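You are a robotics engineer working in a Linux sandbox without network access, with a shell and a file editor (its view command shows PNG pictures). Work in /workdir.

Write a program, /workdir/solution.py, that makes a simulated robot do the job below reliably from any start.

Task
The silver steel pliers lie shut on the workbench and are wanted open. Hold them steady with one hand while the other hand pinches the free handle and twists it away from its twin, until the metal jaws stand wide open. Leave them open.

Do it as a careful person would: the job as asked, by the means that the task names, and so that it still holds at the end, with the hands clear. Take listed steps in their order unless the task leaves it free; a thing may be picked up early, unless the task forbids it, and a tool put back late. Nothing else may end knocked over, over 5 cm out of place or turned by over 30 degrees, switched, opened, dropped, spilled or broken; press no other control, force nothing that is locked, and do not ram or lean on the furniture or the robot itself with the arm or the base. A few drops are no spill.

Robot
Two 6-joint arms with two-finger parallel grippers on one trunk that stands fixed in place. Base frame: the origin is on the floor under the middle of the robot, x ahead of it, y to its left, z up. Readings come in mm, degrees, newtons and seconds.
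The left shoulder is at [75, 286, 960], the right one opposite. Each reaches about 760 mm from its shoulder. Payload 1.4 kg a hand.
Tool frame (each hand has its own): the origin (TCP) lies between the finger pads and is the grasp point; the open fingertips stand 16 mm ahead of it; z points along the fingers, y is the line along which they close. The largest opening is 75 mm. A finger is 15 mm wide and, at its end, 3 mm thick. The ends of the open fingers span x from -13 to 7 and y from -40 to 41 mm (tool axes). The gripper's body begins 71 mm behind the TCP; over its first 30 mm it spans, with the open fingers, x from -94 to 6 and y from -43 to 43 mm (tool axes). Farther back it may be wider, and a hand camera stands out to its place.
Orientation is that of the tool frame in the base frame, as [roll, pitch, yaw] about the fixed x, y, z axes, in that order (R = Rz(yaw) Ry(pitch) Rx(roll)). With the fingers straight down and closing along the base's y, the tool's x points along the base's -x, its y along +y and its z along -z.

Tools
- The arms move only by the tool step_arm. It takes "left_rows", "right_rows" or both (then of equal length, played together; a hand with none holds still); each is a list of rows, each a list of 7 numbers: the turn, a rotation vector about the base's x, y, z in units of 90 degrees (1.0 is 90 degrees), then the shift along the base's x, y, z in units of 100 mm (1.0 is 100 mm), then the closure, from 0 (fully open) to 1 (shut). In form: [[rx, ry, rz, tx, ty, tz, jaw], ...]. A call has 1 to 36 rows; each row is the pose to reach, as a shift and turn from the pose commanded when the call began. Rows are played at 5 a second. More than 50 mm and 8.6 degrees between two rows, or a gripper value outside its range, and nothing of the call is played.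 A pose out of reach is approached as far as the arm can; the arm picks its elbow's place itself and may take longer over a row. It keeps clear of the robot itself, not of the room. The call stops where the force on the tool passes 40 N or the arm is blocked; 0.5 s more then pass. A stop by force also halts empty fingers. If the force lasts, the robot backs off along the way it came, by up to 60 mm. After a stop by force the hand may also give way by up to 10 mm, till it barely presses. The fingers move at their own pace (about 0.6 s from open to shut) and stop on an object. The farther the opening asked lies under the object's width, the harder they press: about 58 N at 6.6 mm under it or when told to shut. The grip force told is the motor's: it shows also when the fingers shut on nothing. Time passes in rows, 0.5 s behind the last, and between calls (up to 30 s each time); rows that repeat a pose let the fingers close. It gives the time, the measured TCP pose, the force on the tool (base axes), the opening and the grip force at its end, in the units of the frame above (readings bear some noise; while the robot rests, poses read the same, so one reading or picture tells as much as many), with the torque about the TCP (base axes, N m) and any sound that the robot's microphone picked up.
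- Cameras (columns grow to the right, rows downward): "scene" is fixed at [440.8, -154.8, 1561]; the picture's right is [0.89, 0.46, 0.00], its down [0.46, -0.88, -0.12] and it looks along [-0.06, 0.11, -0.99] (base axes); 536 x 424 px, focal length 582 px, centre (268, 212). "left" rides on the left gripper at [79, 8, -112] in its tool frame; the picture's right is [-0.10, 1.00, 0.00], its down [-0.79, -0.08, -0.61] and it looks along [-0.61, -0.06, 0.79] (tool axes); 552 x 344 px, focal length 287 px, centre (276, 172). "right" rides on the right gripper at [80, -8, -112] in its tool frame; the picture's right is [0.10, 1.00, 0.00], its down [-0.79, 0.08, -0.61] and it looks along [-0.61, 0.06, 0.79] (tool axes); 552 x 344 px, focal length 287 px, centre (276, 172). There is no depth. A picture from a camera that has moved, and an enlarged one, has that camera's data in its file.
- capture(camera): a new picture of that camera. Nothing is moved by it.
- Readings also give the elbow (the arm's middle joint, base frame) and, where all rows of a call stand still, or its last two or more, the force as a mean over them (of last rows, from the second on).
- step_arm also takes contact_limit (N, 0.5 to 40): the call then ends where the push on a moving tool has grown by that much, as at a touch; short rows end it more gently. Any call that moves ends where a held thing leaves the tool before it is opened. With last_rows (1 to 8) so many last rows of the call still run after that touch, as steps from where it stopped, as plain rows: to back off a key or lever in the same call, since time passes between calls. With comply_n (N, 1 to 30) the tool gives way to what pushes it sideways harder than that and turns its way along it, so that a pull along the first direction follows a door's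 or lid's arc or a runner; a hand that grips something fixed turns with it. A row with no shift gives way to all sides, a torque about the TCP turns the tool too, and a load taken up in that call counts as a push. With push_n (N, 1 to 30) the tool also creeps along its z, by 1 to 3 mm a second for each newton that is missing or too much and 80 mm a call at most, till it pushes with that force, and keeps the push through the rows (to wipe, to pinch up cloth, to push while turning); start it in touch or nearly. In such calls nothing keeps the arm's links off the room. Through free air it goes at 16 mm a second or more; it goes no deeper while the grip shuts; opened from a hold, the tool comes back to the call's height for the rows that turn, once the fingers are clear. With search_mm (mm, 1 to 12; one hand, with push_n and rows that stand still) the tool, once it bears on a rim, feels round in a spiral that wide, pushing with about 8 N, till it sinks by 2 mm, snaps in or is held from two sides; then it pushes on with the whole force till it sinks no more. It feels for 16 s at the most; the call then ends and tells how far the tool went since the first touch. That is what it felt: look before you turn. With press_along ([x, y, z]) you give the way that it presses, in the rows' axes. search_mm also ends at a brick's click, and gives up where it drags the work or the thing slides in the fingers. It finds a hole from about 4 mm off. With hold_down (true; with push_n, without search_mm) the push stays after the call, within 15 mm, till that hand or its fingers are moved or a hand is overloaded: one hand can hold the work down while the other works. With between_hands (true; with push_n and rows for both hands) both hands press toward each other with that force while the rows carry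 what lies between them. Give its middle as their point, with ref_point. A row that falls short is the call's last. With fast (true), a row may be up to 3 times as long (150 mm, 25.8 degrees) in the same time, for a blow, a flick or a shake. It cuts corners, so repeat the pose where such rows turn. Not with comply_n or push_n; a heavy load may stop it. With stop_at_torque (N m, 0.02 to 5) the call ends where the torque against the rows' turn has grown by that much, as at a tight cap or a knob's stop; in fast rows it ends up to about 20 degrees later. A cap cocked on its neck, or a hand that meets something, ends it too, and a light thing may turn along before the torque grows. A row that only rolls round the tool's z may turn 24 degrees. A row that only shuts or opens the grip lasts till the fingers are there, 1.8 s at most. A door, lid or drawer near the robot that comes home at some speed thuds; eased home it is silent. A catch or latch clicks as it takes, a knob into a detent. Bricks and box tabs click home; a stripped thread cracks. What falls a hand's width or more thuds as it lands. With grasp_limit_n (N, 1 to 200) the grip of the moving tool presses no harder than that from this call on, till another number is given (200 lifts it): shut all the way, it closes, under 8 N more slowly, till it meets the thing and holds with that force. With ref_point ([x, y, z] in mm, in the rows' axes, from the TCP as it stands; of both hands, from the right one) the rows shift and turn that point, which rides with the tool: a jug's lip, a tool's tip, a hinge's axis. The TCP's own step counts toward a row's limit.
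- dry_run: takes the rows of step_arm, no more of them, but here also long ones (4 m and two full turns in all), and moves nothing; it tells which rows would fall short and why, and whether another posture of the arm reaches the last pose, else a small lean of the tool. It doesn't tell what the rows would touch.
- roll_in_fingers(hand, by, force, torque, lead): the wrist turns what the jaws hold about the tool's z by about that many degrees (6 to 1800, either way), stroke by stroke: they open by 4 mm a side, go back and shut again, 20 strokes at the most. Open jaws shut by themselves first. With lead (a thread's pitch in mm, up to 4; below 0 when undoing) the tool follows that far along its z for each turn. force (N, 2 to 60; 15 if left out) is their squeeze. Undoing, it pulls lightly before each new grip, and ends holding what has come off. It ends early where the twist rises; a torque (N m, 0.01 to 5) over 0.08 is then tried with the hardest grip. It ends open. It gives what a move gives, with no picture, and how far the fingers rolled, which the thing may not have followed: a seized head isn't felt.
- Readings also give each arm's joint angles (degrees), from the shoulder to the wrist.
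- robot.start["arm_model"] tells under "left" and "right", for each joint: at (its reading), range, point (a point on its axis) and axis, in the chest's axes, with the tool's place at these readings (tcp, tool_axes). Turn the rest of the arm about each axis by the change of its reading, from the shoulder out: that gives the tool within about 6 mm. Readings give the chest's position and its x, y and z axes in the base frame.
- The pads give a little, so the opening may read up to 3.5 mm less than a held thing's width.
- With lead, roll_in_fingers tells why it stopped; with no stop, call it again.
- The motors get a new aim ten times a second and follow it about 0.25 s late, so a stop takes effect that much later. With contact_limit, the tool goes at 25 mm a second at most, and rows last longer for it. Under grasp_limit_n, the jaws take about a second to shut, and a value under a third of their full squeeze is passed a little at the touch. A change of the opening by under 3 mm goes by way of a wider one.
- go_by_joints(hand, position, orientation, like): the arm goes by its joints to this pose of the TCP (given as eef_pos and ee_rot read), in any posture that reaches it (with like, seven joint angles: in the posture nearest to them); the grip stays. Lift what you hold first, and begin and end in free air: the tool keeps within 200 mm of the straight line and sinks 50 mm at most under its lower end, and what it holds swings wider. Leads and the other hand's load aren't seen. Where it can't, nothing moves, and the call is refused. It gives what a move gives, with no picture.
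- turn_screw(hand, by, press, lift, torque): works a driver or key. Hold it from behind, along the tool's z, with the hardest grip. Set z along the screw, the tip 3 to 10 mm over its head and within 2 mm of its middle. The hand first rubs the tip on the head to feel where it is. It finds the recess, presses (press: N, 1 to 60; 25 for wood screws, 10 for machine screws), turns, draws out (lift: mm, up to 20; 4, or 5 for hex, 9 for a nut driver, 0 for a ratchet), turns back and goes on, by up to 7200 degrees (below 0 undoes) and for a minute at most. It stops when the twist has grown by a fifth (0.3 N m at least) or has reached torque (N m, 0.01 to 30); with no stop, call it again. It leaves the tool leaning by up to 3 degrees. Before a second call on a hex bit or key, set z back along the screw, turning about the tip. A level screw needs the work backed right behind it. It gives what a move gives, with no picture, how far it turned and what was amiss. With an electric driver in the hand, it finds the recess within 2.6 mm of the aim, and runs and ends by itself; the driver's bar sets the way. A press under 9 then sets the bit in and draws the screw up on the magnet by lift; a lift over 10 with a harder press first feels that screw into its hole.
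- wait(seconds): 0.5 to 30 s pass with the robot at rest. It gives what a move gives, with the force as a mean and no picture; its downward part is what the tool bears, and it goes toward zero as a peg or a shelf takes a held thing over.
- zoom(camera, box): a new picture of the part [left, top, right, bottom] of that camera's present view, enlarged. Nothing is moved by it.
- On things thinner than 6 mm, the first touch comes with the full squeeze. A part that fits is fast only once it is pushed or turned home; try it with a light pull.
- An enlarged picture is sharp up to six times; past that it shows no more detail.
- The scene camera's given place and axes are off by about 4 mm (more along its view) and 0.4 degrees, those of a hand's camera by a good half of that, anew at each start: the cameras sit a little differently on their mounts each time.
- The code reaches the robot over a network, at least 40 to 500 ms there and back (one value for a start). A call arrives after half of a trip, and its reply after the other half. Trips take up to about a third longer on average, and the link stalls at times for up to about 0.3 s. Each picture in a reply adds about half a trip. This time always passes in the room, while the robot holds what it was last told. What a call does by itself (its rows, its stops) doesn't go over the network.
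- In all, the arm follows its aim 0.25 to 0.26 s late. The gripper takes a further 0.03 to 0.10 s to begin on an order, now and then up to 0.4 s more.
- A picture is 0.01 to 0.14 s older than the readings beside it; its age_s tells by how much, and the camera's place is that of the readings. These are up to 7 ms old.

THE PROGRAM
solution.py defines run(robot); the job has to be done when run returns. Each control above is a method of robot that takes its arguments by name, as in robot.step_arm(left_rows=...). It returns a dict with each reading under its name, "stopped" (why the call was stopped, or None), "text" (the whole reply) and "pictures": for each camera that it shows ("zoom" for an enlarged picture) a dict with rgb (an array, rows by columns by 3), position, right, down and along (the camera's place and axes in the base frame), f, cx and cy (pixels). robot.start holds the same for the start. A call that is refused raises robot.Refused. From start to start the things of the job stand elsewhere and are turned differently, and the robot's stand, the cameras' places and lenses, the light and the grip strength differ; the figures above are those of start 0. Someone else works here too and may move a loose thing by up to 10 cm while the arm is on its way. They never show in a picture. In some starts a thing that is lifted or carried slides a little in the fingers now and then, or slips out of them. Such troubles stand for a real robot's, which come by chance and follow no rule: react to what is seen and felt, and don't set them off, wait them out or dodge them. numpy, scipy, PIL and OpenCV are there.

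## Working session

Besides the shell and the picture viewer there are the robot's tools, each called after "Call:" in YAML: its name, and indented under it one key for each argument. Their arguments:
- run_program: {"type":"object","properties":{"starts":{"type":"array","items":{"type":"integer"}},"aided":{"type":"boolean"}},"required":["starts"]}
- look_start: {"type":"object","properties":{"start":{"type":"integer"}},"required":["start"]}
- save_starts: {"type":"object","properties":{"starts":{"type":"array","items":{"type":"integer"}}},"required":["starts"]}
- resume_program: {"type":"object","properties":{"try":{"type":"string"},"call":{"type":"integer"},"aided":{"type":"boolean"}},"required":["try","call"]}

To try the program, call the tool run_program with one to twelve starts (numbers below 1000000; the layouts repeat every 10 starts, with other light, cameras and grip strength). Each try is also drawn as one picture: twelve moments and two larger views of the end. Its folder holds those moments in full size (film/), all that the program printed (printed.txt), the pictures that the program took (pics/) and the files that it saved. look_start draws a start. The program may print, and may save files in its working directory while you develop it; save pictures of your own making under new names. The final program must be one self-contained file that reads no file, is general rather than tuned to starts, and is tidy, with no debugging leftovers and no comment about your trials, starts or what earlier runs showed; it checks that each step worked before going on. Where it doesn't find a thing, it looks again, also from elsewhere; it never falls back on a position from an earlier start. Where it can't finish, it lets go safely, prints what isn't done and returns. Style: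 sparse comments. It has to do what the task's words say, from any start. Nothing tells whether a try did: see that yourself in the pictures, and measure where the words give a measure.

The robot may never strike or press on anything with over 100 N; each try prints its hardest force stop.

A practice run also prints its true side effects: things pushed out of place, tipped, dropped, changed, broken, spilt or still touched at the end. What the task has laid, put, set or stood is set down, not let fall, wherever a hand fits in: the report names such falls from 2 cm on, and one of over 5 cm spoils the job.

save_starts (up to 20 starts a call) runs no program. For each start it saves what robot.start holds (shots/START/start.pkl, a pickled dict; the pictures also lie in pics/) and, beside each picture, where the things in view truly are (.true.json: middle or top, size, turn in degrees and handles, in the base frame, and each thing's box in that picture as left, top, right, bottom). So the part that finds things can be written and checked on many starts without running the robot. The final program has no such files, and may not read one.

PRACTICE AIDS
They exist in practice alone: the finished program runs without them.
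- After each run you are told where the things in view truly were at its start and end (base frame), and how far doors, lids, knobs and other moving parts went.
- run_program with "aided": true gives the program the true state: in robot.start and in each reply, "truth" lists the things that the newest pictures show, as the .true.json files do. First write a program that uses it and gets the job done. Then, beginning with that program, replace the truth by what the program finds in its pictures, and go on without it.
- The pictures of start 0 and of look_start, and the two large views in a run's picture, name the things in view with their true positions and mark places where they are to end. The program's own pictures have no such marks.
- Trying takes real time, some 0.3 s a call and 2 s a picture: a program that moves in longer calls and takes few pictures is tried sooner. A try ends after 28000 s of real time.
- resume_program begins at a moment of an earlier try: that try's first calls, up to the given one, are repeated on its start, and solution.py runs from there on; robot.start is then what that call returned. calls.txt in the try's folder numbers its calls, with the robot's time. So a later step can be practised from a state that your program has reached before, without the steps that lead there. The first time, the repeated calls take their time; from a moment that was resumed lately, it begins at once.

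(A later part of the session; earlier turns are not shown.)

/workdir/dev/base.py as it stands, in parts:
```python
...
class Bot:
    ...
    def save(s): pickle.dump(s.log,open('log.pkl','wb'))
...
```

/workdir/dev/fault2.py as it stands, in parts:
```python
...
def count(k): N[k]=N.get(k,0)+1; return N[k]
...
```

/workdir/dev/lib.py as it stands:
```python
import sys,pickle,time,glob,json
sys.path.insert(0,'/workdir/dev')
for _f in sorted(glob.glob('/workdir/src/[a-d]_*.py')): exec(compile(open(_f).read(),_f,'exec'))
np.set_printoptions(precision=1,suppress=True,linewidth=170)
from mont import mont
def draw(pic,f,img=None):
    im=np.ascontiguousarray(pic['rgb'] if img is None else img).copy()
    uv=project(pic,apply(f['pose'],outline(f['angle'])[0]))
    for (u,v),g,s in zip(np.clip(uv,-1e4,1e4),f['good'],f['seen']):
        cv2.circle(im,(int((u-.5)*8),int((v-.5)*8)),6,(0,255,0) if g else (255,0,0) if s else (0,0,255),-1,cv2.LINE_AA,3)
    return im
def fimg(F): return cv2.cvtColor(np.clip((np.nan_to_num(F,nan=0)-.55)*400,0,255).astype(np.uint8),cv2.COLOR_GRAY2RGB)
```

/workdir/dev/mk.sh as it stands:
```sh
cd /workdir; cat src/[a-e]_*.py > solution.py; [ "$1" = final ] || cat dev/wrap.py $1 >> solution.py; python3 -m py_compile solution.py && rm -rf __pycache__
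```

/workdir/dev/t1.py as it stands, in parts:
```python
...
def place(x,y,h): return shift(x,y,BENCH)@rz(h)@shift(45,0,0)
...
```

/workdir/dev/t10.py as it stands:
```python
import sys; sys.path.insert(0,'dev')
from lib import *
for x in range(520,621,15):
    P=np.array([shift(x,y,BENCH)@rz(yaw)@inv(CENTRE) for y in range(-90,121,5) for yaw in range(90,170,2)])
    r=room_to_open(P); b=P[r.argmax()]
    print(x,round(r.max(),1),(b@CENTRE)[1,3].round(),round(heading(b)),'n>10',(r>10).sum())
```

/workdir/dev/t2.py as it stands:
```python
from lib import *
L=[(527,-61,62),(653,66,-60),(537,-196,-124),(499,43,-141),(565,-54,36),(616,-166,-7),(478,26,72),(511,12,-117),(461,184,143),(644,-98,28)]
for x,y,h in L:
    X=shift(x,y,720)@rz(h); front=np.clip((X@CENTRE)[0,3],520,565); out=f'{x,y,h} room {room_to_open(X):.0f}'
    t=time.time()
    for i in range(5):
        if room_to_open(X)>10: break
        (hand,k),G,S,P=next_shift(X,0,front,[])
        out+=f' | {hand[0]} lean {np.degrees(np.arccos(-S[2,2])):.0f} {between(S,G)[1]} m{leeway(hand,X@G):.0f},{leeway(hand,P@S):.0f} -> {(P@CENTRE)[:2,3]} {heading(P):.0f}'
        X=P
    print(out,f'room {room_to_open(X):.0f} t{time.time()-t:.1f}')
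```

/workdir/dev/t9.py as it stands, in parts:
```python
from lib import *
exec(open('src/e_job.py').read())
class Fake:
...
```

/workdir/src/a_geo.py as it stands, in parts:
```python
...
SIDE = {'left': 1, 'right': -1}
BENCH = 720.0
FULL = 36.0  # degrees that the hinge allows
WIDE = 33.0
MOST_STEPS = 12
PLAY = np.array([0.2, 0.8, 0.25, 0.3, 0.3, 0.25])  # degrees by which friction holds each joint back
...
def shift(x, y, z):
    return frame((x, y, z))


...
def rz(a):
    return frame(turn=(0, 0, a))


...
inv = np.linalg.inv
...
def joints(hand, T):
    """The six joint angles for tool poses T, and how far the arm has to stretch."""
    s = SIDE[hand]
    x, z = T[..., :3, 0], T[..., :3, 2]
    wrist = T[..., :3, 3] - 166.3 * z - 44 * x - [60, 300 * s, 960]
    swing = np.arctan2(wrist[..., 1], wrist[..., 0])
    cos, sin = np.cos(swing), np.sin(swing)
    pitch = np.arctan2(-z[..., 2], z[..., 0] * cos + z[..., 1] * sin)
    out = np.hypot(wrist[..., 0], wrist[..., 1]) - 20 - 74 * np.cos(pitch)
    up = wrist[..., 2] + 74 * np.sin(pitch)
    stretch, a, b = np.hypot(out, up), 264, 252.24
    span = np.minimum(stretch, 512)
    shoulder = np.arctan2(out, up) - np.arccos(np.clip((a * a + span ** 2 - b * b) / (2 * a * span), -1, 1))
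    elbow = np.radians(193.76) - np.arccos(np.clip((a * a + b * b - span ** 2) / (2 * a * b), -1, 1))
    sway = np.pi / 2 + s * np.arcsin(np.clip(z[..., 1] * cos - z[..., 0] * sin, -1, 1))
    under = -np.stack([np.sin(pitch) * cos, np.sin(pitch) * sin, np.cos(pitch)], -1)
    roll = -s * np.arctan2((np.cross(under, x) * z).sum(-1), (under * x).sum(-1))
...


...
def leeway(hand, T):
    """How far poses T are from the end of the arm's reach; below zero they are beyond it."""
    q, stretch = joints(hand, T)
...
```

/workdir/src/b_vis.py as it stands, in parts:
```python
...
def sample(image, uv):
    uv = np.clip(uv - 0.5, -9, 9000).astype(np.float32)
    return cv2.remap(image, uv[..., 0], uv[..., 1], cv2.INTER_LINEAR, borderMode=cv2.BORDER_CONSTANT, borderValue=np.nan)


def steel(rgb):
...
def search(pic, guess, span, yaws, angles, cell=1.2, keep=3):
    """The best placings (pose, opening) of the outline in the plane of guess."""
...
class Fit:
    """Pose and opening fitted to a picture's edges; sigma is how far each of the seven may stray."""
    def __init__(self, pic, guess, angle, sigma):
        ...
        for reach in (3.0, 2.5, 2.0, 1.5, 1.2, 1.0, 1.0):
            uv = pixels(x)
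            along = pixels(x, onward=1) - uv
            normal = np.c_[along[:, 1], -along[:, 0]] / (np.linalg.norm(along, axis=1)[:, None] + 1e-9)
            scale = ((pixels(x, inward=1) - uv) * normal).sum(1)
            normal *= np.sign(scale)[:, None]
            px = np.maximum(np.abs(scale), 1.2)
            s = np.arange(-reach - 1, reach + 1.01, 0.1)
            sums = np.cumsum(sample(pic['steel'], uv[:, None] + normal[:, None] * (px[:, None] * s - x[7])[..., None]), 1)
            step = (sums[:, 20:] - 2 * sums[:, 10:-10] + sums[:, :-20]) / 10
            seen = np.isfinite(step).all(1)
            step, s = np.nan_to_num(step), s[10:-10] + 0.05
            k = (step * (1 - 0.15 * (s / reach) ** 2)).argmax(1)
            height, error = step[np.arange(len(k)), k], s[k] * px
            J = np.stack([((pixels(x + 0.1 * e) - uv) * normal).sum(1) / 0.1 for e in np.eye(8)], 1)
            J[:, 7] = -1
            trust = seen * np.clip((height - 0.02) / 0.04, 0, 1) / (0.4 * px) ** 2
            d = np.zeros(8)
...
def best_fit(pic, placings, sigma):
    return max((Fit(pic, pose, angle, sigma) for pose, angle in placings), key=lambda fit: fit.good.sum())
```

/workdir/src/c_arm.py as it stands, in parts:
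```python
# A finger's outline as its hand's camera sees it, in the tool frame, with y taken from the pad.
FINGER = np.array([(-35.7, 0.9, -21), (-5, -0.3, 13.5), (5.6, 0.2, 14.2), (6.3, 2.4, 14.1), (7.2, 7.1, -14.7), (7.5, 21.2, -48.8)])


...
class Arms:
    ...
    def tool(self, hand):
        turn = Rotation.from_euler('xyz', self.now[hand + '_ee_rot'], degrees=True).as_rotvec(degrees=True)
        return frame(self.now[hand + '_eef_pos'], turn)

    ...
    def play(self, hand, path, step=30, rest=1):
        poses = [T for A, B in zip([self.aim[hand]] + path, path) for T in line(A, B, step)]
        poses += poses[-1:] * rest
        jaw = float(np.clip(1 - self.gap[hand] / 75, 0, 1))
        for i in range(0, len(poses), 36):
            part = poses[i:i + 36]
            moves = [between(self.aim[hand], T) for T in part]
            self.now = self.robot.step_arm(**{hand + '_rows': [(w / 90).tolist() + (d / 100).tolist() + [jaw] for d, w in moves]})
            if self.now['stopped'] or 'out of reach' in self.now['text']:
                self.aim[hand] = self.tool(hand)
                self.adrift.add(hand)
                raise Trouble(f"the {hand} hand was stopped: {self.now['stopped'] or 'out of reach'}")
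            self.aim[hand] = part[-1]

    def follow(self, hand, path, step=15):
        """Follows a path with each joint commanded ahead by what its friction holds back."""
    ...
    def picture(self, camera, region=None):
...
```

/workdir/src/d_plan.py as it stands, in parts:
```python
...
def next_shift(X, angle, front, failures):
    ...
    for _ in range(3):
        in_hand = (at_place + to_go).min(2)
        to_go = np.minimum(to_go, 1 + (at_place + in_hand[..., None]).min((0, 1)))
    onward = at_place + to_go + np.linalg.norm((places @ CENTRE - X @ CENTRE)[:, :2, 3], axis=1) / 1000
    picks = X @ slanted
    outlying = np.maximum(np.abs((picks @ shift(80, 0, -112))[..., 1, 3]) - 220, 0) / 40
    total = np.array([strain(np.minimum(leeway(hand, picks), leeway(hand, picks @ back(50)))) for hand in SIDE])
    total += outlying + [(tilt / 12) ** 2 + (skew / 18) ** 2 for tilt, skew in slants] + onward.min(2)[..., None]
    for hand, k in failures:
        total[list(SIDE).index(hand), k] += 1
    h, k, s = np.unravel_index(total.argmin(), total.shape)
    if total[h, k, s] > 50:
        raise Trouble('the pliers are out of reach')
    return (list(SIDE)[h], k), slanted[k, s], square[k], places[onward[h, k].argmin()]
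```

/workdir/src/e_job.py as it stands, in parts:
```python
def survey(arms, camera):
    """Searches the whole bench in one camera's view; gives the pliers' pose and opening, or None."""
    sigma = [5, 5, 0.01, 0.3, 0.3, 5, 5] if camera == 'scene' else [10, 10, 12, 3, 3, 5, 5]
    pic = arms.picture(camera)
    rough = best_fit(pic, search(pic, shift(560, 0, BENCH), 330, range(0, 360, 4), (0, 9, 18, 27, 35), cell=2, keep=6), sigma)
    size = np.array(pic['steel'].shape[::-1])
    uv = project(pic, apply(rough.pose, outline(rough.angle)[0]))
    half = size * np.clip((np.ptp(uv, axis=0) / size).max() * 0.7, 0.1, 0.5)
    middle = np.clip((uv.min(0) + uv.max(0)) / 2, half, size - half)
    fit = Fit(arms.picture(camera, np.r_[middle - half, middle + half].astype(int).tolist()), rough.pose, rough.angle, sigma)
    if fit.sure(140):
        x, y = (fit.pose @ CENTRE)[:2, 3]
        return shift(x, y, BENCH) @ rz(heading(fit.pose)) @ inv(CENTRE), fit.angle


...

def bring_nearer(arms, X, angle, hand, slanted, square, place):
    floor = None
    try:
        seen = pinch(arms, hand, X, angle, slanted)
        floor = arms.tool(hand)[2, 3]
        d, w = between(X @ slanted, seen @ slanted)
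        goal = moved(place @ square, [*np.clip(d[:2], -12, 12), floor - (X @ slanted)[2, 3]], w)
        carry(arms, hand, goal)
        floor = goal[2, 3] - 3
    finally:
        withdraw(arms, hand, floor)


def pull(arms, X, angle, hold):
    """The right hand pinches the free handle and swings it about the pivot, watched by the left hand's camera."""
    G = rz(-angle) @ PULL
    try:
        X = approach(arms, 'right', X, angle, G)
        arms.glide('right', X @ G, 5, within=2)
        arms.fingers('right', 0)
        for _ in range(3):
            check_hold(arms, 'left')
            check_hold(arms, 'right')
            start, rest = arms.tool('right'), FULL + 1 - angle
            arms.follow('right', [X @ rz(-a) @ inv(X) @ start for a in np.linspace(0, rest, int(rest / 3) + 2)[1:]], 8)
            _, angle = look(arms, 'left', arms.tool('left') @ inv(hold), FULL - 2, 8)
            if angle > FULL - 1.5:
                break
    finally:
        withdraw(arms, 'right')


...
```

```bash
cd /workdir && python3 - <<'EOF'
def rep(f,*pairs):
    s=open(f).read()
    for a,b in pairs:
        assert s.count(a)==1,(f,a)
        s=s.replace(a,b)
    open(f,'w').write(s)
rep('src/a_geo.py',
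("""    return np.degrees(np.stack([-s * swing, shoulder, elbow, pitch - shoulder - elbow + np.pi / 2, sway, roll], -1)), stretch
""","""    nod = pitch - shoulder - elbow + np.pi / 2
    return np.degrees(np.stack([-s * swing, shoulder, elbow, nod, sway, roll], -1)), stretch
"""),
("""    return np.min([(507 - stretch) / 2, 86 - np.abs(q[..., 3]), 86 - np.abs(q[..., 4] - 90), 116 - np.abs(q[..., 5])], 0)
""","""    wrist = [86, 86, 116] - np.abs(q[..., 3:] - [0, 90, 0])
    return np.minimum((507 - stretch) / 2, wrist.min(-1))
"""),
("WIDE = 33.0\n","WIDE = 33.0  # degrees from which the jaws count as wide open\n"))
rep('src/b_vis.py',
("""    return cv2.remap(image, uv[..., 0], uv[..., 1], cv2.INTER_LINEAR, borderMode=cv2.BORDER_CONSTANT, borderValue=np.nan)
""","""    return cv2.remap(image, uv[..., 0], uv[..., 1], cv2.INTER_LINEAR,
                     borderMode=cv2.BORDER_CONSTANT, borderValue=np.nan)
"""),
("""            sums = np.cumsum(sample(pic['steel'], uv[:, None] + normal[:, None] * (px[:, None] * s - x[7])[..., None]), 1)
""","""            probes = uv[:, None] + normal[:, None] * (px[:, None] * s - x[7])[..., None]
            sums = np.cumsum(sample(pic['steel'], probes), 1)
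"""))
rep('src/c_arm.py',
("(6.3, 2.4, 14.1), (7.2, 7.1, -14.7), (7.5, 21.2, -48.8)])","(6.3, 2.4, 14.1),\n                   (7.2, 7.1, -14.7), (7.5, 21.2, -48.8)])"),
("""            self.now = self.robot.step_arm(**{hand + '_rows': [(w / 90).tolist() + (d / 100).tolist() + [jaw] for d, w in moves]})
""","""            rows = [(w / 90).tolist() + (d / 100).tolist() + [jaw] for d, w in moves]
            self.now = self.robot.step_arm(**{hand + '_rows': rows})
"""))
rep('src/d_plan.py',
("""    for hand, k in failures:
        total[list(SIDE).index(hand), k] += 1
""","""    for hand, k in failures:
        total[list(SIDE).index(hand)] += 0.3
        total[list(SIDE).index(hand), k] += 1
"""))
rep('src/e_job.py',
("""    rough = best_fit(pic, search(pic, shift(560, 0, BENCH), 330, range(0, 360, 4), (0, 9, 18, 27, 35), cell=2, keep=6), sigma)
""","""    placings = search(pic, shift(560, 0, BENCH), 330, range(0, 360, 4), (0, 9, 18, 27, 35), cell=2, keep=6)
    rough = best_fit(pic, placings, sigma)
"""),
("""    fit = Fit(arms.picture(camera, np.r_[middle - half, middle + half].astype(int).tolist()), rough.pose, rough.angle, sigma)
""","""    enlarged = arms.picture(camera, np.r_[middle - half, middle + half].astype(int).tolist())
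    fit = Fit(enlarged, rough.pose, rough.angle, sigma)
"""),
("""def bring_nearer(arms, X, angle, hand, slanted, square, place):
""","""def bring_nearer(arms, X, angle, hand, slanted, square, place):
    \"\"\"One hand picks the pliers up by a handle and lays them at place.\"\"\"
"""),
("""            start, rest = arms.tool('right'), FULL + 1 - angle
            arms.follow('right', [X @ rz(-a) @ inv(X) @ start for a in np.linspace(0, rest, int(rest / 3) + 2)[1:]], 8)
""","""            start, rest = inv(X) @ arms.tool('right'), max(FULL + 1 - angle, 0)
            arms.follow('right', [X @ rz(-a) @ start for a in np.linspace(0, rest, int(rest / 3) + 2)[1:]], 8)
"""))
EOF
sh dev/mk.sh final; awk 'length>120{print FNR": "length}' solution.py; python3 - <<'EOF'
import ast,re
src=open('/workdir/solution.py').read(); t=ast.parse(src)
names=[n.name for n in ast.walk(t) if isinstance(n,(ast.FunctionDef,ast.ClassDef))]+[x.id for n in t.body if isinstance(n,ast.Assign) for tg in n.targets for x in ast.walk(tg) if isinstance(x,ast.Name)]
print('unused:',[n for n in names if len(re.findall(r'\b'+n+r'\b',src))<2])
print('io:',re.findall(r'open\(|pickle|truth|np\.load|imread',src))
EOF
python3 dev/t10.py | head -4; sed -n '446,640p' solution.py
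```

```text
unused: ['run']
io: ['open(', 'open(', 'open(', 'open(', 'open(']
520 31.8 -30.0 134 n>10 575
535 28.7 -10.0 132 n>10 455
550 24.3 0.0 128 n>10 319
565 21.1 25.0 126 n>10 194
        total[list(SIDE).index(hand), k] += 1
    h, k, s = np.unravel_index(total.argmin(), total.shape)
    if total[h, k, s] > 50:
        raise Trouble('the pliers are out of reach')
    return (list(SIDE)[h], k), slanted[k, s], square[k], places[onward[h, k].argmin()]


def survey(arms, camera):
    """Searches the whole bench in one camera's view; gives the pliers' pose and opening, or None."""
    sigma = [5, 5, 0.01, 0.3, 0.3, 5, 5] if camera == 'scene' else [10, 10, 12, 3, 3, 5, 5]
    pic = arms.picture(camera)
    placings = search(pic, shift(560, 0, BENCH), 330, range(0, 360, 4), (0, 9, 18, 27, 35), cell=2, keep=6)
    rough = best_fit(pic, placings, sigma)
    size = np.array(pic['steel'].shape[::-1])
    uv = project(pic, apply(rough.pose, outline(rough.angle)[0]))
    half = size * np.clip((np.ptp(uv, axis=0) / size).max() * 0.7, 0.1, 0.5)
    middle = np.clip((uv.min(0) + uv.max(0)) / 2, half, size - half)
    enlarged = arms.picture(camera, np.r_[middle - half, middle + half].astype(int).tolist())
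    fit = Fit(enlarged, rough.pose, rough.angle, sigma)
    if fit.sure(140):
        x, y = (fit.pose @ CENTRE)[:2, 3]
        return shift(x, y, BENCH) @ rz(heading(fit.pose)) @ inv(CENTRE), fit.angle


def find(arms):
    found = survey(arms, 'scene')
    for hand, y in (('left', 70), ('right', -70), ('left', 180), ('right', -180)):
        if not found:
            arms.travel(hand, shift(480, y, 880) @ DOWN)
            found = survey(arms, hand) or survey(arms, 'scene')
            arms.park(hand)
    if not found:
        raise Trouble('the pliers are not in sight')
    return found


def look(arms, hand, X, angle, slack):
    """The pliers as a hand's camera shows them, which takes up the arm's own errors; slack is the doubt in X."""
    pic = arms.picture(hand)
    yaws = np.arange(-5, 6) * slack / 4
    heights = (-slack, 0, slack) if slack > 6 else (0,)
    placings = [p for dz in heights for p in search(pic, up(dz, X), 4 * slack, yaws, [angle], keep=2)]
    fit = best_fit(pic, [(X, angle)] + placings, [slack] * 3 + [slack / 3] * 4)
    if not fit.sure(60):
        raise Trouble(f'the {hand} hand does not see the pliers where they were')
    return fit.pose, fit.angle


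def approach(arms, hand, X, angle, G):
    """Brings the open fingers by sight to just short of grip G, and gives the pliers' pose as seen."""
    arms.gap[hand] = GAP
    views = [X @ G @ back(130) @ ry(a) for a in (18, 12, 6, 0)]
    arms.travel(hand, max(views, key=lambda T: min(leeway(hand, T), 2)))
    X, _ = look(arms, hand, X, angle, 12)
    for short, within in ((55, None), (22, 2.5)):
        arms.glide(hand, X @ G @ back(short), 15, within)
        X, _ = look(arms, hand, X, angle, 4.5)
    return X


def holds(arms, hand):
    return arms.gap[hand] == 0 and 3 < arms.width(hand) < 13


def check_hold(arms, hand):
    if not holds(arms, hand):
        raise Trouble(f'the {hand} hand has no hold of the handle')


def pinch(arms, hand, X, angle, G):
    """Pinches a handle that lies on the bench, and gives the pliers' pose as seen."""
    X = approach(arms, hand, X, angle, G)
    goal = X @ G
    for _ in range(2):
        if arms.tool(hand)[2, 3] > goal[2, 3] - 1:
            arms.glide(hand, up(-1.5, goal), 5)
    if arms.tool(hand)[2, 3] > goal[2, 3] + 5.5:
        raise Trouble(f'the {hand} fingers did not get down beside the handle')
    arms.fingers(hand, 0)
    check_hold(arms, hand)
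    return X


def withdraw(arms, hand, floor=None):
    """Lowers what the hand holds to the tool height floor, lets go and leaves the way the fingers point."""
    with contextlib.suppress(Trouble):
        if floor is not None and holds(arms, hand):
            arms.glide(hand, up(floor - arms.tool(hand)[2, 3], arms.tool(hand)), 3)
    with contextlib.suppress(Trouble):
        arms.fingers(hand, GAP)
    with contextlib.suppress(Trouble):
        if arms.tool(hand)[2, 3] < BENCH + 90:
            arms.glide(hand, arms.tool(hand) @ back(30))
            arms.play(hand, [up(30, arms.aim[hand]) @ back(65)])
    arms.park(hand)


def carry(arms, hand, goal):
    """Carries the pliers just clear of the bench, turning them the way that the wrist allows."""
    start = arms.tool(hand)
    d, yaw = between(start, goal)[0], heading(goal @ inv(start))
    paths = []
    for turn in (yaw, yaw - np.copysign(360, yaw)):
        tilt = between(start, moved(goal, 0, (0, 0, -turn)))[1]
        steps = np.linspace(0, 1, int(max(abs(turn) / 5, np.linalg.norm(d) / 15)) + 2)
        paths.append([up(12, moved(moved(start, 0, a * tilt), a * d, (0, 0, a * turn))) for a in steps])
    arms.follow(hand, [up(6, start)] + max(paths, key=lambda path: leeway(hand, np.array(path)).min()), 25)
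    check_hold(arms, hand)


def bring_nearer(arms, X, angle, hand, slanted, square, place):
    """One hand picks the pliers up by a handle and lays them at place."""
    floor = None
    try:
        seen = pinch(arms, hand, X, angle, slanted)
        floor = arms.tool(hand)[2, 3]
        d, w = between(X @ slanted, seen @ slanted)
        goal = moved(place @ square, [*np.clip(d[:2], -12, 12), floor - (X @ slanted)[2, 3]], w)
        carry(arms, hand, goal)
        floor = goal[2, 3] - 3
    finally:
        withdraw(arms, hand, floor)


def pull(arms, X, angle, hold):
    """The right hand pinches the free handle and swings it about the pivot, watched by the left hand's camera."""
    G = rz(-angle) @ PULL
    try:
        X = approach(arms, 'right', X, angle, G)
        arms.glide('right', X @ G, 5, within=2)
        arms.fingers('right', 0)
        for _ in range(3):
            check_hold(arms, 'left')
            check_hold(arms, 'right')
            start, rest = inv(X) @ arms.tool('right'), max(FULL + 1 - angle, 0)
            arms.follow('right', [X @ rz(-a) @ start for a in np.linspace(0, rest, int(rest / 3) + 2)[1:]], 8)
            _, angle = look(arms, 'left', arms.tool('left') @ inv(hold), FULL - 2, 8)
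            if angle > FULL - 1.5:
                break
    finally:
        withdraw(arms, 'right')


def hold_and_open(arms, X, angle):
    """The left hand holds the pliers by one handle for the right to open, and lays them down again."""
    floor, hold = None, HOLD
    try:
        seen = pinch(arms, 'left', X, angle, HOLD)
        floor = arms.tool('left')[2, 3] - 1
        try:
            arms.glide('left', arms.tool('left') @ inv(HOLD) @ RAISED @ HOLD, 4, within=3)
            check_hold(arms, 'left')
            held, angle = look(arms, 'left', arms.tool('left') @ inv(HOLD), angle, 8)
            hold = inv(held) @ arms.tool('left')
            pull(arms, X @ inv(seen) @ held, angle, hold)
        finally:
            poised = seen @ LANDING @ hold
            arms.glide('left', up(floor + 12 - poised[2, 3], poised), 4)
    finally:
        withdraw(arms, 'left', floor)


def run(robot):
    arms = Arms(robot)
    front, failures = None, []
    for attempt in range(MOST_STEPS + 1):
        choice = None
        try:
            for hand in SIDE:
                if hand not in arms.mount:
                    arms.calibrate(hand)
                arms.park(hand)
            X, angle = find(arms)
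            if angle > WIDE:
                print(f'The pliers lie open by {angle:.0f} degrees.')
                return
            if attempt == MOST_STEPS:
                break
            # The pliers go no nearer to the bench's front edge than the arms' reach demands.
            front = front or np.clip((X @ CENTRE)[0, 3], 520, 565)
            if room_to_open(X) > 10:
                hold_and_open(arms, X, angle)
            else:
                choice, *step = next_shift(X, angle, front, failures)
                bring_nearer(arms, X, angle, choice[0], *step)
        except (Trouble, robot.Refused) as trouble:
            print(f'A step failed: {trouble}.')
            if choice:
                failures.append(choice)
    print('Not done: the pliers are not seen to be wide open.')
```

```bash
cd /workdir && sed -i 's/room_to_open/room_to_work/g; s/hold_and_open/hold_and_swing/g' src/*.py dev/wrap.py dev/t2.py dev/t10.py && sh dev/mk.sh final && grep -cE "open\(|pickle|truth|FAULT|development" solution.py; awk 'length>120' solution.py | wc -l; cp solution.py keep/solution_final.py; md5sum solution.py
```

```text
0
0
9a3a4791934f87db4b679d0981a531ff  solution.py
```

Call:
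run_program:
  starts: [123450,234561,345672,456783,567894,678905,789016,890127,901238,112349,223351,334469]

```text
start 123450: the program ran to its end; ended at 114 s after 62 calls; force stops 0; side effects: none; picture: runs/019_start123450/film.png
truly, at the start (base frame, mm): steel pliers middle [516.0, -96.0, 724.0], turned -81.0 degrees; pliers handle middle [509.0, -85.0, 725.0], turned to 0.0 degrees (shut 0.0, open 36.0); extension cord middle [482.0, 282.0, 673.0]; three-way socket block middle [687.0, 123.0, 730.0], turned -171.0 degrees
truly, at the end (base frame, mm): steel pliers middle [516.0, -53.0, 724.0], turned -13.0 degrees; pliers handle middle [486.0, -60.0, 725.0], turned to 36.0 degrees (shut 0.0, open 36.0); extension cord middle [482.0, 282.0, 673.0]; black screwdriver middle [616.0, 470.0, 814.0], turned 95.0 degrees
truly, parts that move: pliers handle turns from 0 (shut) to 36 (open) degrees: 0 at the start, -1 to 36 on the way, 36 at the end; right box flap turns from 0 (shut) to 212 (open) degrees: 212 at the start, 212 to 212 on the way, 212 at the end
The pliers lie open by 36 degrees.

start 234561: the program ran to its end; ended at 163 s after 96 calls; force stops 0; side effects: none; picture: runs/019_start234561/film.png
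truly, at the start (base frame, mm): steel pliers middle [630.0, 94.0, 724.0], turned 157.0 degrees; pliers handle middle [642.0, 94.0, 725.0], turned to 0.0 degrees (shut 0.0, open 36.0); extension cord middle [582.0, 282.0, 673.0]
truly, at the end (base frame, mm): steel pliers middle [570.0, 18.0, 724.0], turned -13.0 degrees; pliers handle middle [540.0, 11.0, 725.0], turned to 36.0 degrees (shut 0.0, open 36.0)
truly, parts that move: pliers handle turns from 0 (shut) to 36 (open) degrees: 0 at the start, -0.5 to 36 on the way, 36 at the end
The pliers lie open by 35 degrees.

start 345672: the program ran to its end; ended at 137 s after 79 calls; force stops 0; side effects: none; picture: runs/019_start345672/film.png
truly, at the start (base frame, mm): steel pliers middle [552.0, -163.0, 724.0], turned 93.0 degrees; pliers handle middle [557.0, -174.0, 725.0], turned to 0.0 degrees (shut 0.0, open 36.0); extension cord middle [482.0, 232.0, 673.0]; orange tester screwdriver middle [680.0, -49.0, 726.0], turned -12.0 degrees; three-way socket block middle [687.0, 73.0, 730.0], turned -171.0 degrees; plug cover middle [683.0, 170.0, 731.0], turned 48.0 degrees; lead plug middle [683.0, 170.0, 724.0], turned 48.0 degrees; white plug middle [722.0, -71.0, 740.0], turned 161.0 degrees; white plug middle [747.0, -150.0, 737.0], turned 85.0 degrees; white plug middle [728.0, -109.0, 733.0], turned -151.0 degrees
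truly, at the end (base frame, mm): steel pliers middle [555.0, 19.0, 724.0], turned -13.0 degrees; pliers handle middle [525.0, 13.0, 725.0], turned to 35.9 degrees (shut 0.0, open 36.0); extension cord middle [482.0, 232.0, 673.0]
truly, parts that move: pliers handle turns from 0 (shut) to 36 (open) degrees: 0 at the start, -0.1 to 36 on the way, 35.9 at the end; right box flap turns from 0 (shut) to 212 (open) degrees: 212 at the start, 212 to 212 on the way, 212 at the end; back box flap turns from 0 (shut) to 100 (open) degrees: 100 at the start, 100 to 100 on the way, 100 at the end
The pliers lie open by 36 degrees.

start 456783: the program ran to its end; ended at 125 s after 60 calls; force stops 0; side effects: none; picture: runs/019_start456783/film.png
truly, at the start (base frame, mm): steel pliers middle [523.0, 70.0, 724.0], turned 76.0 degrees; pliers handle middle [525.0, 58.0, 725.0], turned to 0.0 degrees (shut 0.0, open 36.0); extension cord middle [532.0, 282.0, 673.0]
truly, at the end (base frame, mm): steel pliers middle [526.0, 35.0, 724.0], turned -10.0 degrees; pliers handle middle [496.0, 27.0, 725.0], turned to 35.9 degrees (shut 0.0, open 36.0); extension cord middle [532.0, 282.0, 673.0]
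truly, parts that move: pliers handle turns from 0 (shut) to 36 (open) degrees: 0 at the start, -0.1 to 36 on the way, 35.9 at the end; right box flap turns from 0 (shut) to 212 (open) degrees: 212 at the start, 212 to 212 on the way, 212 at the end
The pliers lie open by 36 degrees.

start 567894: the program ran to its end; ended at 149 s after 79 calls; force stops 0; side effects: none; picture: runs/019_start567894/film.png
truly, at the start (base frame, mm): steel pliers middle [540.0, -80.0, 724.0], turned -107.0 degrees; pliers handle middle [538.0, -68.0, 725.0], turned to 0.0 degrees (shut 0.0, open 36.0); extension cord middle [532.0, 282.0, 673.0]
truly, at the end (base frame, mm): steel pliers middle [549.0, -18.0, 724.0], turned -10.0 degrees; pliers handle middle [519.0, -26.0, 725.0], turned to 35.6 degrees (shut 0.0, open 36.0); extension cord middle [532.0, 282.0, 673.0]
truly, parts that move: pliers handle turns from 0 (shut) to 36 (open) degrees: 0 at the start, -1 to 35.8 on the way, 35.6 at the end; right box flap turns from 0 (shut) to 212 (open) degrees: 212 at the start, 212 to 212 on the way, 212 at the end
The pliers lie open by 35 degrees.

start 678905: the program ran to its end; ended at 136 s after 78 calls; force stops 0; side effects: none; picture: runs/019_start678905/film.png
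truly, at the start (base frame, mm): steel pliers middle [580.0, -168.0, 724.0], turned -149.0 degrees; pliers handle middle [587.0, -158.0, 725.0], turned to 0.0 degrees (shut 0.0, open 36.0); extension cord middle [532.0, 232.0, 673.0]; three-way socket block middle [736.0, 74.0, 730.0], turned -171.0 degrees; plug cover middle [733.0, 170.0, 731.0], turned 48.0 degrees; lead plug middle [733.0, 170.0, 724.0], turned 48.0 degrees
truly, at the end (base frame, mm): steel pliers middle [567.0, 24.0, 724.0], turned -15.0 degrees; pliers handle middle [536.0, 19.0, 725.0], turned to 35.9 degrees (shut 0.0, open 36.0); extension cord middle [532.0, 232.0, 673.0]
truly, parts that move: pliers handle turns from 0 (shut) to 36 (open) degrees: 0 at the start, -1 to 36 on the way, 35.9 at the end; right box flap turns from 0 (shut) to 212 (open) degrees: 212 at the start, 212 to 212 on the way, 212 at the end
The pliers lie open by 36 degrees.

start 789016: the program ran to its end; ended at 114 s after 65 calls; force stops 0; side effects: none; picture: runs/019_start789016/film.png
truly, at the start (base frame, mm): steel pliers middle [473.0, -10.0, 724.0], turned -71.0 degrees; pliers handle middle [465.0, -1.0, 725.0], turned to 0.0 degrees (shut 0.0, open 36.0); extension cord middle [482.0, 232.0, 673.0]; orange tester screwdriver middle [680.0, -49.0, 726.0], turned -12.0 degrees
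truly, at the end (base frame, mm): steel pliers middle [522.0, 16.0, 724.0], turned -7.0 degrees; pliers handle middle [493.0, 6.0, 725.0], turned to 36.0 degrees (shut 0.0, open 36.0); extension cord middle [482.0, 232.0, 673.0]
truly, parts that move: pliers handle turns from 0 (shut) to 36 (open) degrees: 0 at the start, -0.4 to 36 on the way, 36 at the end; right box flap turns from 0 (shut) to 212 (open) degrees: 212 at the start, 212 to 212 on the way, 212 at the end
The pliers lie open by 36 degrees.

start 890127: the program ran to its end; ended at 116 s after 60 calls; force stops 0; side effects: none; picture: runs/019_start890127/film.png
truly, at the start (base frame, mm): steel pliers middle [522.0, 47.0, 724.0], turned 100.0 degrees; pliers handle middle [528.0, 36.0, 725.0], turned to 0.0 degrees (shut 0.0, open 36.0); extension cord middle [532.0, 332.0, 673.0]; plug cover middle [733.0, 270.0, 731.0], turned 48.0 degrees; lead plug middle [733.0, 270.0, 724.0], turned 48.0 degrees; three-way socket block middle [737.0, 173.0, 730.0], turned -171.0 degrees; black screwdriver middle [666.0, 520.0, 814.0], turned 95.0 degrees; white plug middle [787.0, 270.0, 761.0], turned 172.0 degrees; glass cup middle [766.0, 439.0, 839.0], turned -90.0 degrees; white plug middle [789.0, 226.0, 746.0], turned 1.0 degrees; white plug middle [791.0, 197.0, 756.0], turned -161.0 degrees; orange tester screwdriver middle [730.0, 51.0, 726.0], turned -12.0 degrees; white plug middle [812.0, 170.0, 766.0], turned 109.0 degrees; white plug middle [813.0, 241.0, 750.0], turned -5.0 degrees; white plug middle [826.0, 195.0, 756.0], turned 24.0 degrees
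truly, at the end (base frame, mm): steel pliers middle [528.0, 36.0, 724.0], turned -11.0 degrees; pliers handle middle [498.0, 29.0, 725.0], turned to 36.0 degrees (shut 0.0, open 36.0); extension cord middle [532.0, 332.0, 673.0]
truly, parts that move: pliers handle turns from 0 (shut) to 36 (open) degrees: 0 at the start, -0.5 to 36 on the way, 36 at the end; right box flap turns from 0 (shut) to 212 (open) degrees: 212 at the start, 212 to 212 on the way, 212 at the end
The pliers lie open by 36 degrees.

start 901238: the program ran to its end; ended at 98 s after 59 calls; force stops 0; side effects: none; picture: runs/019_start901238/film.png
truly, at the start (base frame, mm): steel pliers middle [493.0, 167.0, 724.0], turned 0.0 degrees; pliers handle middle [482.0, 163.0, 725.0], turned to 0.0 degrees (shut 0.0, open 36.0); extension cord middle [482.0, 332.0, 673.0]
truly, at the end (base frame, mm): steel pliers middle [523.0, 52.0, 724.0], turned -8.0 degrees; pliers handle middle [493.0, 43.0, 725.0], turned to 36.0 degrees (shut 0.0, open 36.0); extension cord middle [482.0, 332.0, 673.0]
truly, parts that move: pliers handle turns from 0 (shut) to 36 (open) degrees: 0 at the start, -1 to 36 on the way, 36 at the end; right box flap turns from 0 (shut) to 212 (open) degrees: 212 at the start, 212 to 212 on the way, 212 at the end
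The pliers lie open by 36 degrees.

start 112349: the program ran to its end; ended at 147 s after 81 calls; force stops 0; side effects: none; picture: runs/019_start112349/film.png
truly, at the start (base frame, mm): steel pliers middle [615.0, -120.0, 724.0], turned -115.0 degrees; pliers handle middle [616.0, -108.0, 725.0], turned to 0.0 degrees (shut 0.0, open 36.0); extension cord middle [582.0, 282.0, 673.0]
truly, at the end (base frame, mm): steel pliers middle [564.0, 21.0, 724.0], turned -11.0 degrees; pliers handle middle [534.0, 13.0, 725.0], turned to 36.0 degrees (shut 0.0, open 36.0)
truly, parts that move: pliers handle turns from 0 (shut) to 36 (open) degrees: 0 at the start, -1 to 36 on the way, 36 at the end; right box flap turns from 0 (shut) to 212 (open) degrees: 212 at the start, 212 to 212 on the way, 212 at the end
The pliers lie open by 36 degrees.

start 223351: the program ran to its end; ended at 215 s after 102 calls; force stops 0; side effects: none; picture: runs/019_start223351/film.png
truly, at the start (base frame, mm): steel pliers middle [630.0, 94.0, 724.0], turned 157.0 degrees; pliers handle middle [642.0, 94.0, 725.0], turned to 0.0 degrees (shut 0.0, open 36.0)
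truly, at the end (base frame, mm): steel pliers middle [571.0, 12.0, 724.0], turned -11.0 degrees; pliers handle middle [541.0, 4.0, 725.0], turned to 36.0 degrees (shut 0.0, open 36.0)
truly, parts that move: pliers handle turns from 0 (shut) to 36 (open) degrees: 0 at the start, -1 to 36 on the way, 36 at the end; right box flap turns from 0 (shut) to 212 (open) degrees: 212 at the start, 212 to 212 on the way, 212 at the end
The pliers lie open by 36 degrees.

start 334469: the program ran to its end; ended at 148 s after 82 calls; force stops 0; side effects: none; picture: runs/019_start334469/film.png
truly, at the start (base frame, mm): steel pliers middle [615.0, -120.0, 724.0], turned -115.0 degrees; pliers handle middle [616.0, -108.0, 725.0], turned to 0.0 degrees (shut 0.0, open 36.0); extension cord middle [582.0, 282.0, 673.0]
truly, at the end (base frame, mm): steel pliers middle [555.0, 11.0, 724.0], turned -13.0 degrees; pliers handle middle [525.0, 4.0, 725.0], turned to 36.0 degrees (shut 0.0, open 36.0)
truly, parts that move: pliers handle turns from 0 (shut) to 36 (open) degrees: 0 at the start, -1 to 36 on the way, 36 at the end; right box flap turns from 0 (shut) to 212 (open) degrees: 212 at the start, 212 to 212 on the way, 212 at the end
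The pliers lie open by 36 degrees.
```

View /workdir/runs/019_start901238/film.png

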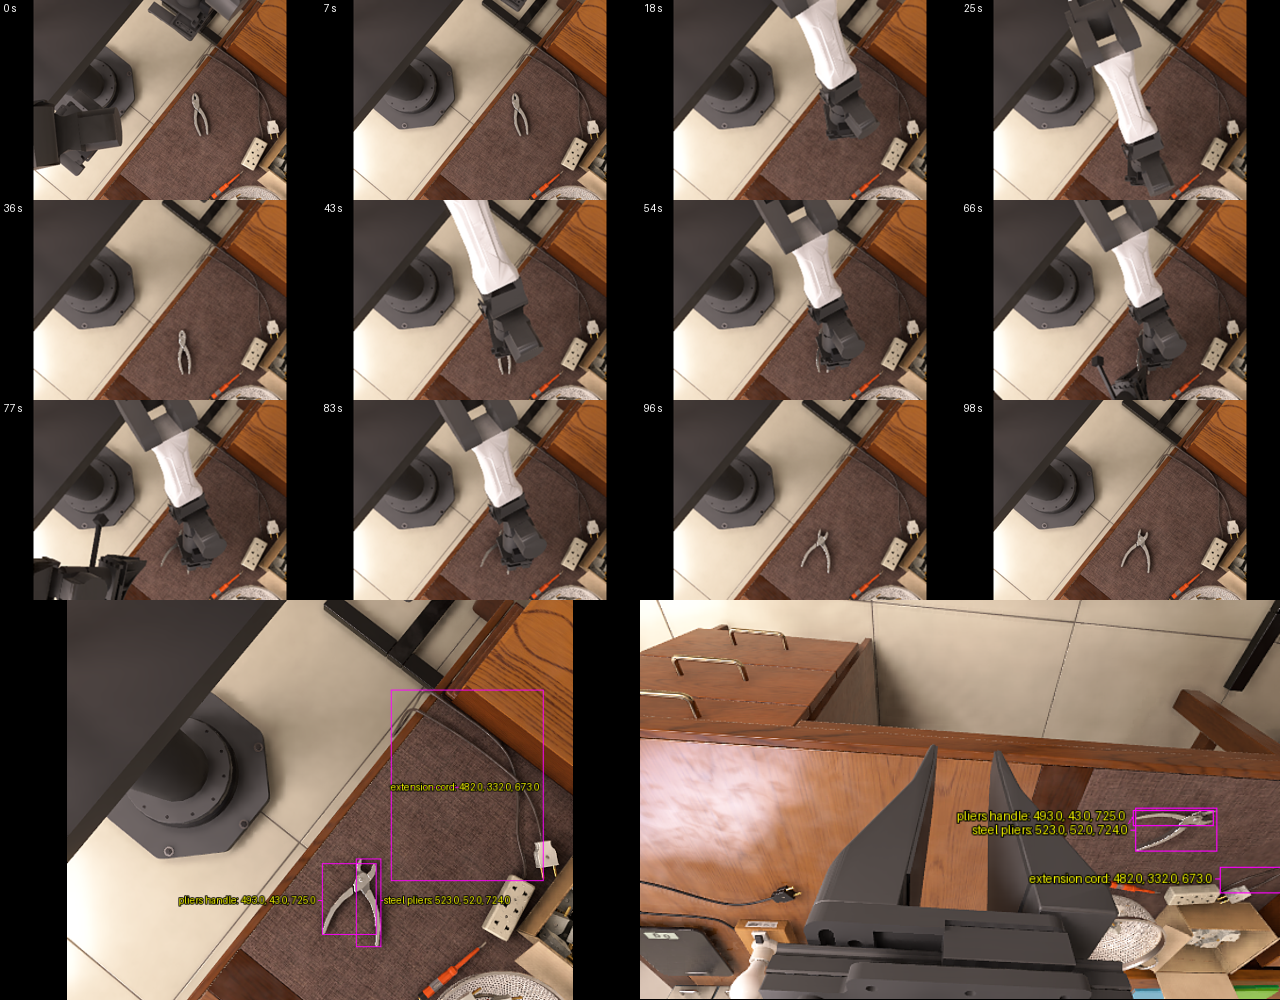

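```bash
cd /workdir && cat runs/019_start*/printed.txt | sort | uniq -c; cmp solution.py runs/019_start334469/solution.py && echo same; python3 - <<'EOF'
import glob
from PIL import Image
ims=[]
for d in sorted(glob.glob('runs/019_start*')):
    f=[p for p in sorted(glob.glob(d+'/pics/*.png')) if p.endswith('_left.png')]
    z=[p for p in sorted(glob.glob(d+'/pics/*.png')) if 'zoom' in p]
    a=Image.open(f[-1]).convert('RGB').resize((276,172)); b=Image.open(z[-1]).convert('RGB').resize((217,172))
    t=Image.new('RGB',(497,176)); t.paste(a,(0,0)); t.paste(b,(276,0)); ims.append(t)
M=Image.new('RGB',(497*3,176*4))
for i,t in enumerate(ims): M.paste(t,(497*(i%3),176*(i//3)))
M.save('dev/final_sheet.png')
EOF
```

```text
      2 The pliers lie open by 35 degrees.
     10 The pliers lie open by 36 degrees.
same
```

View /workdir/dev/final_sheet.png

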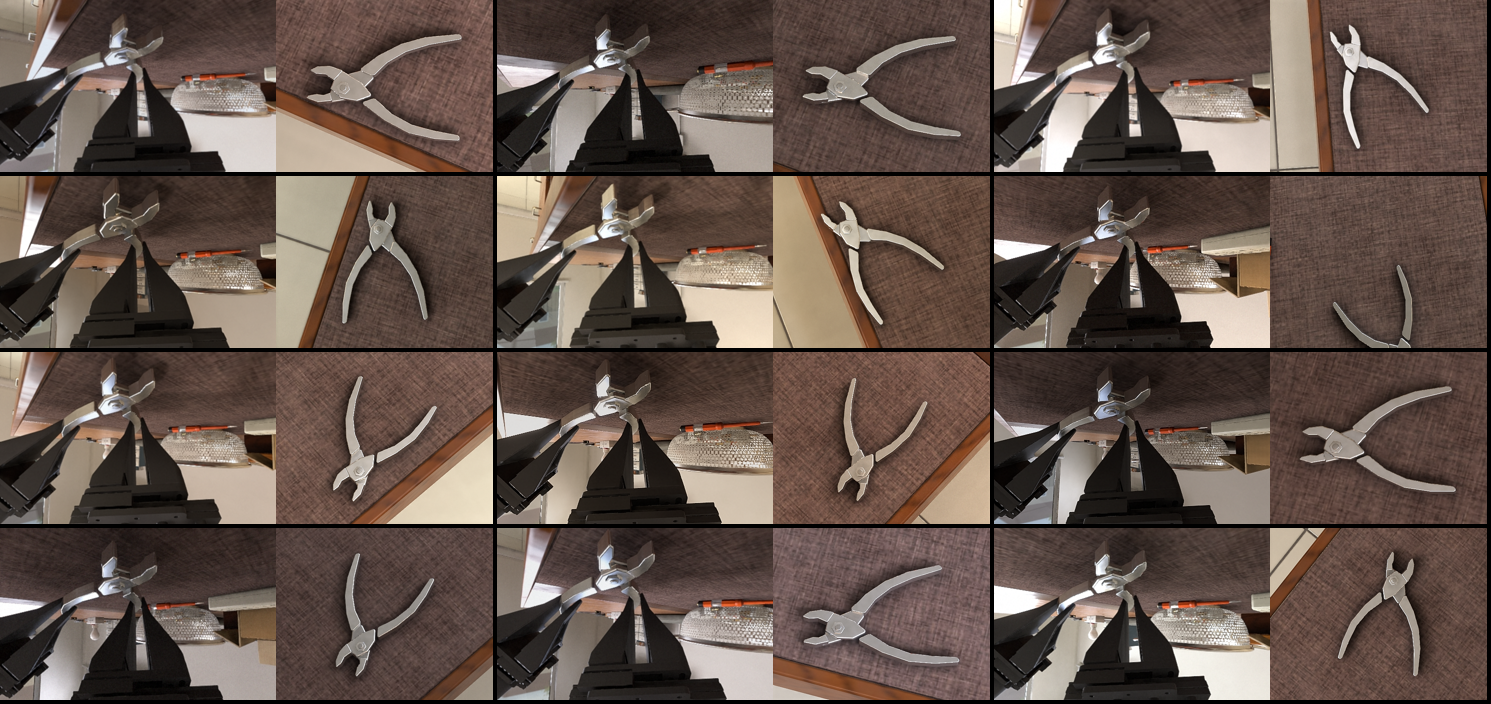

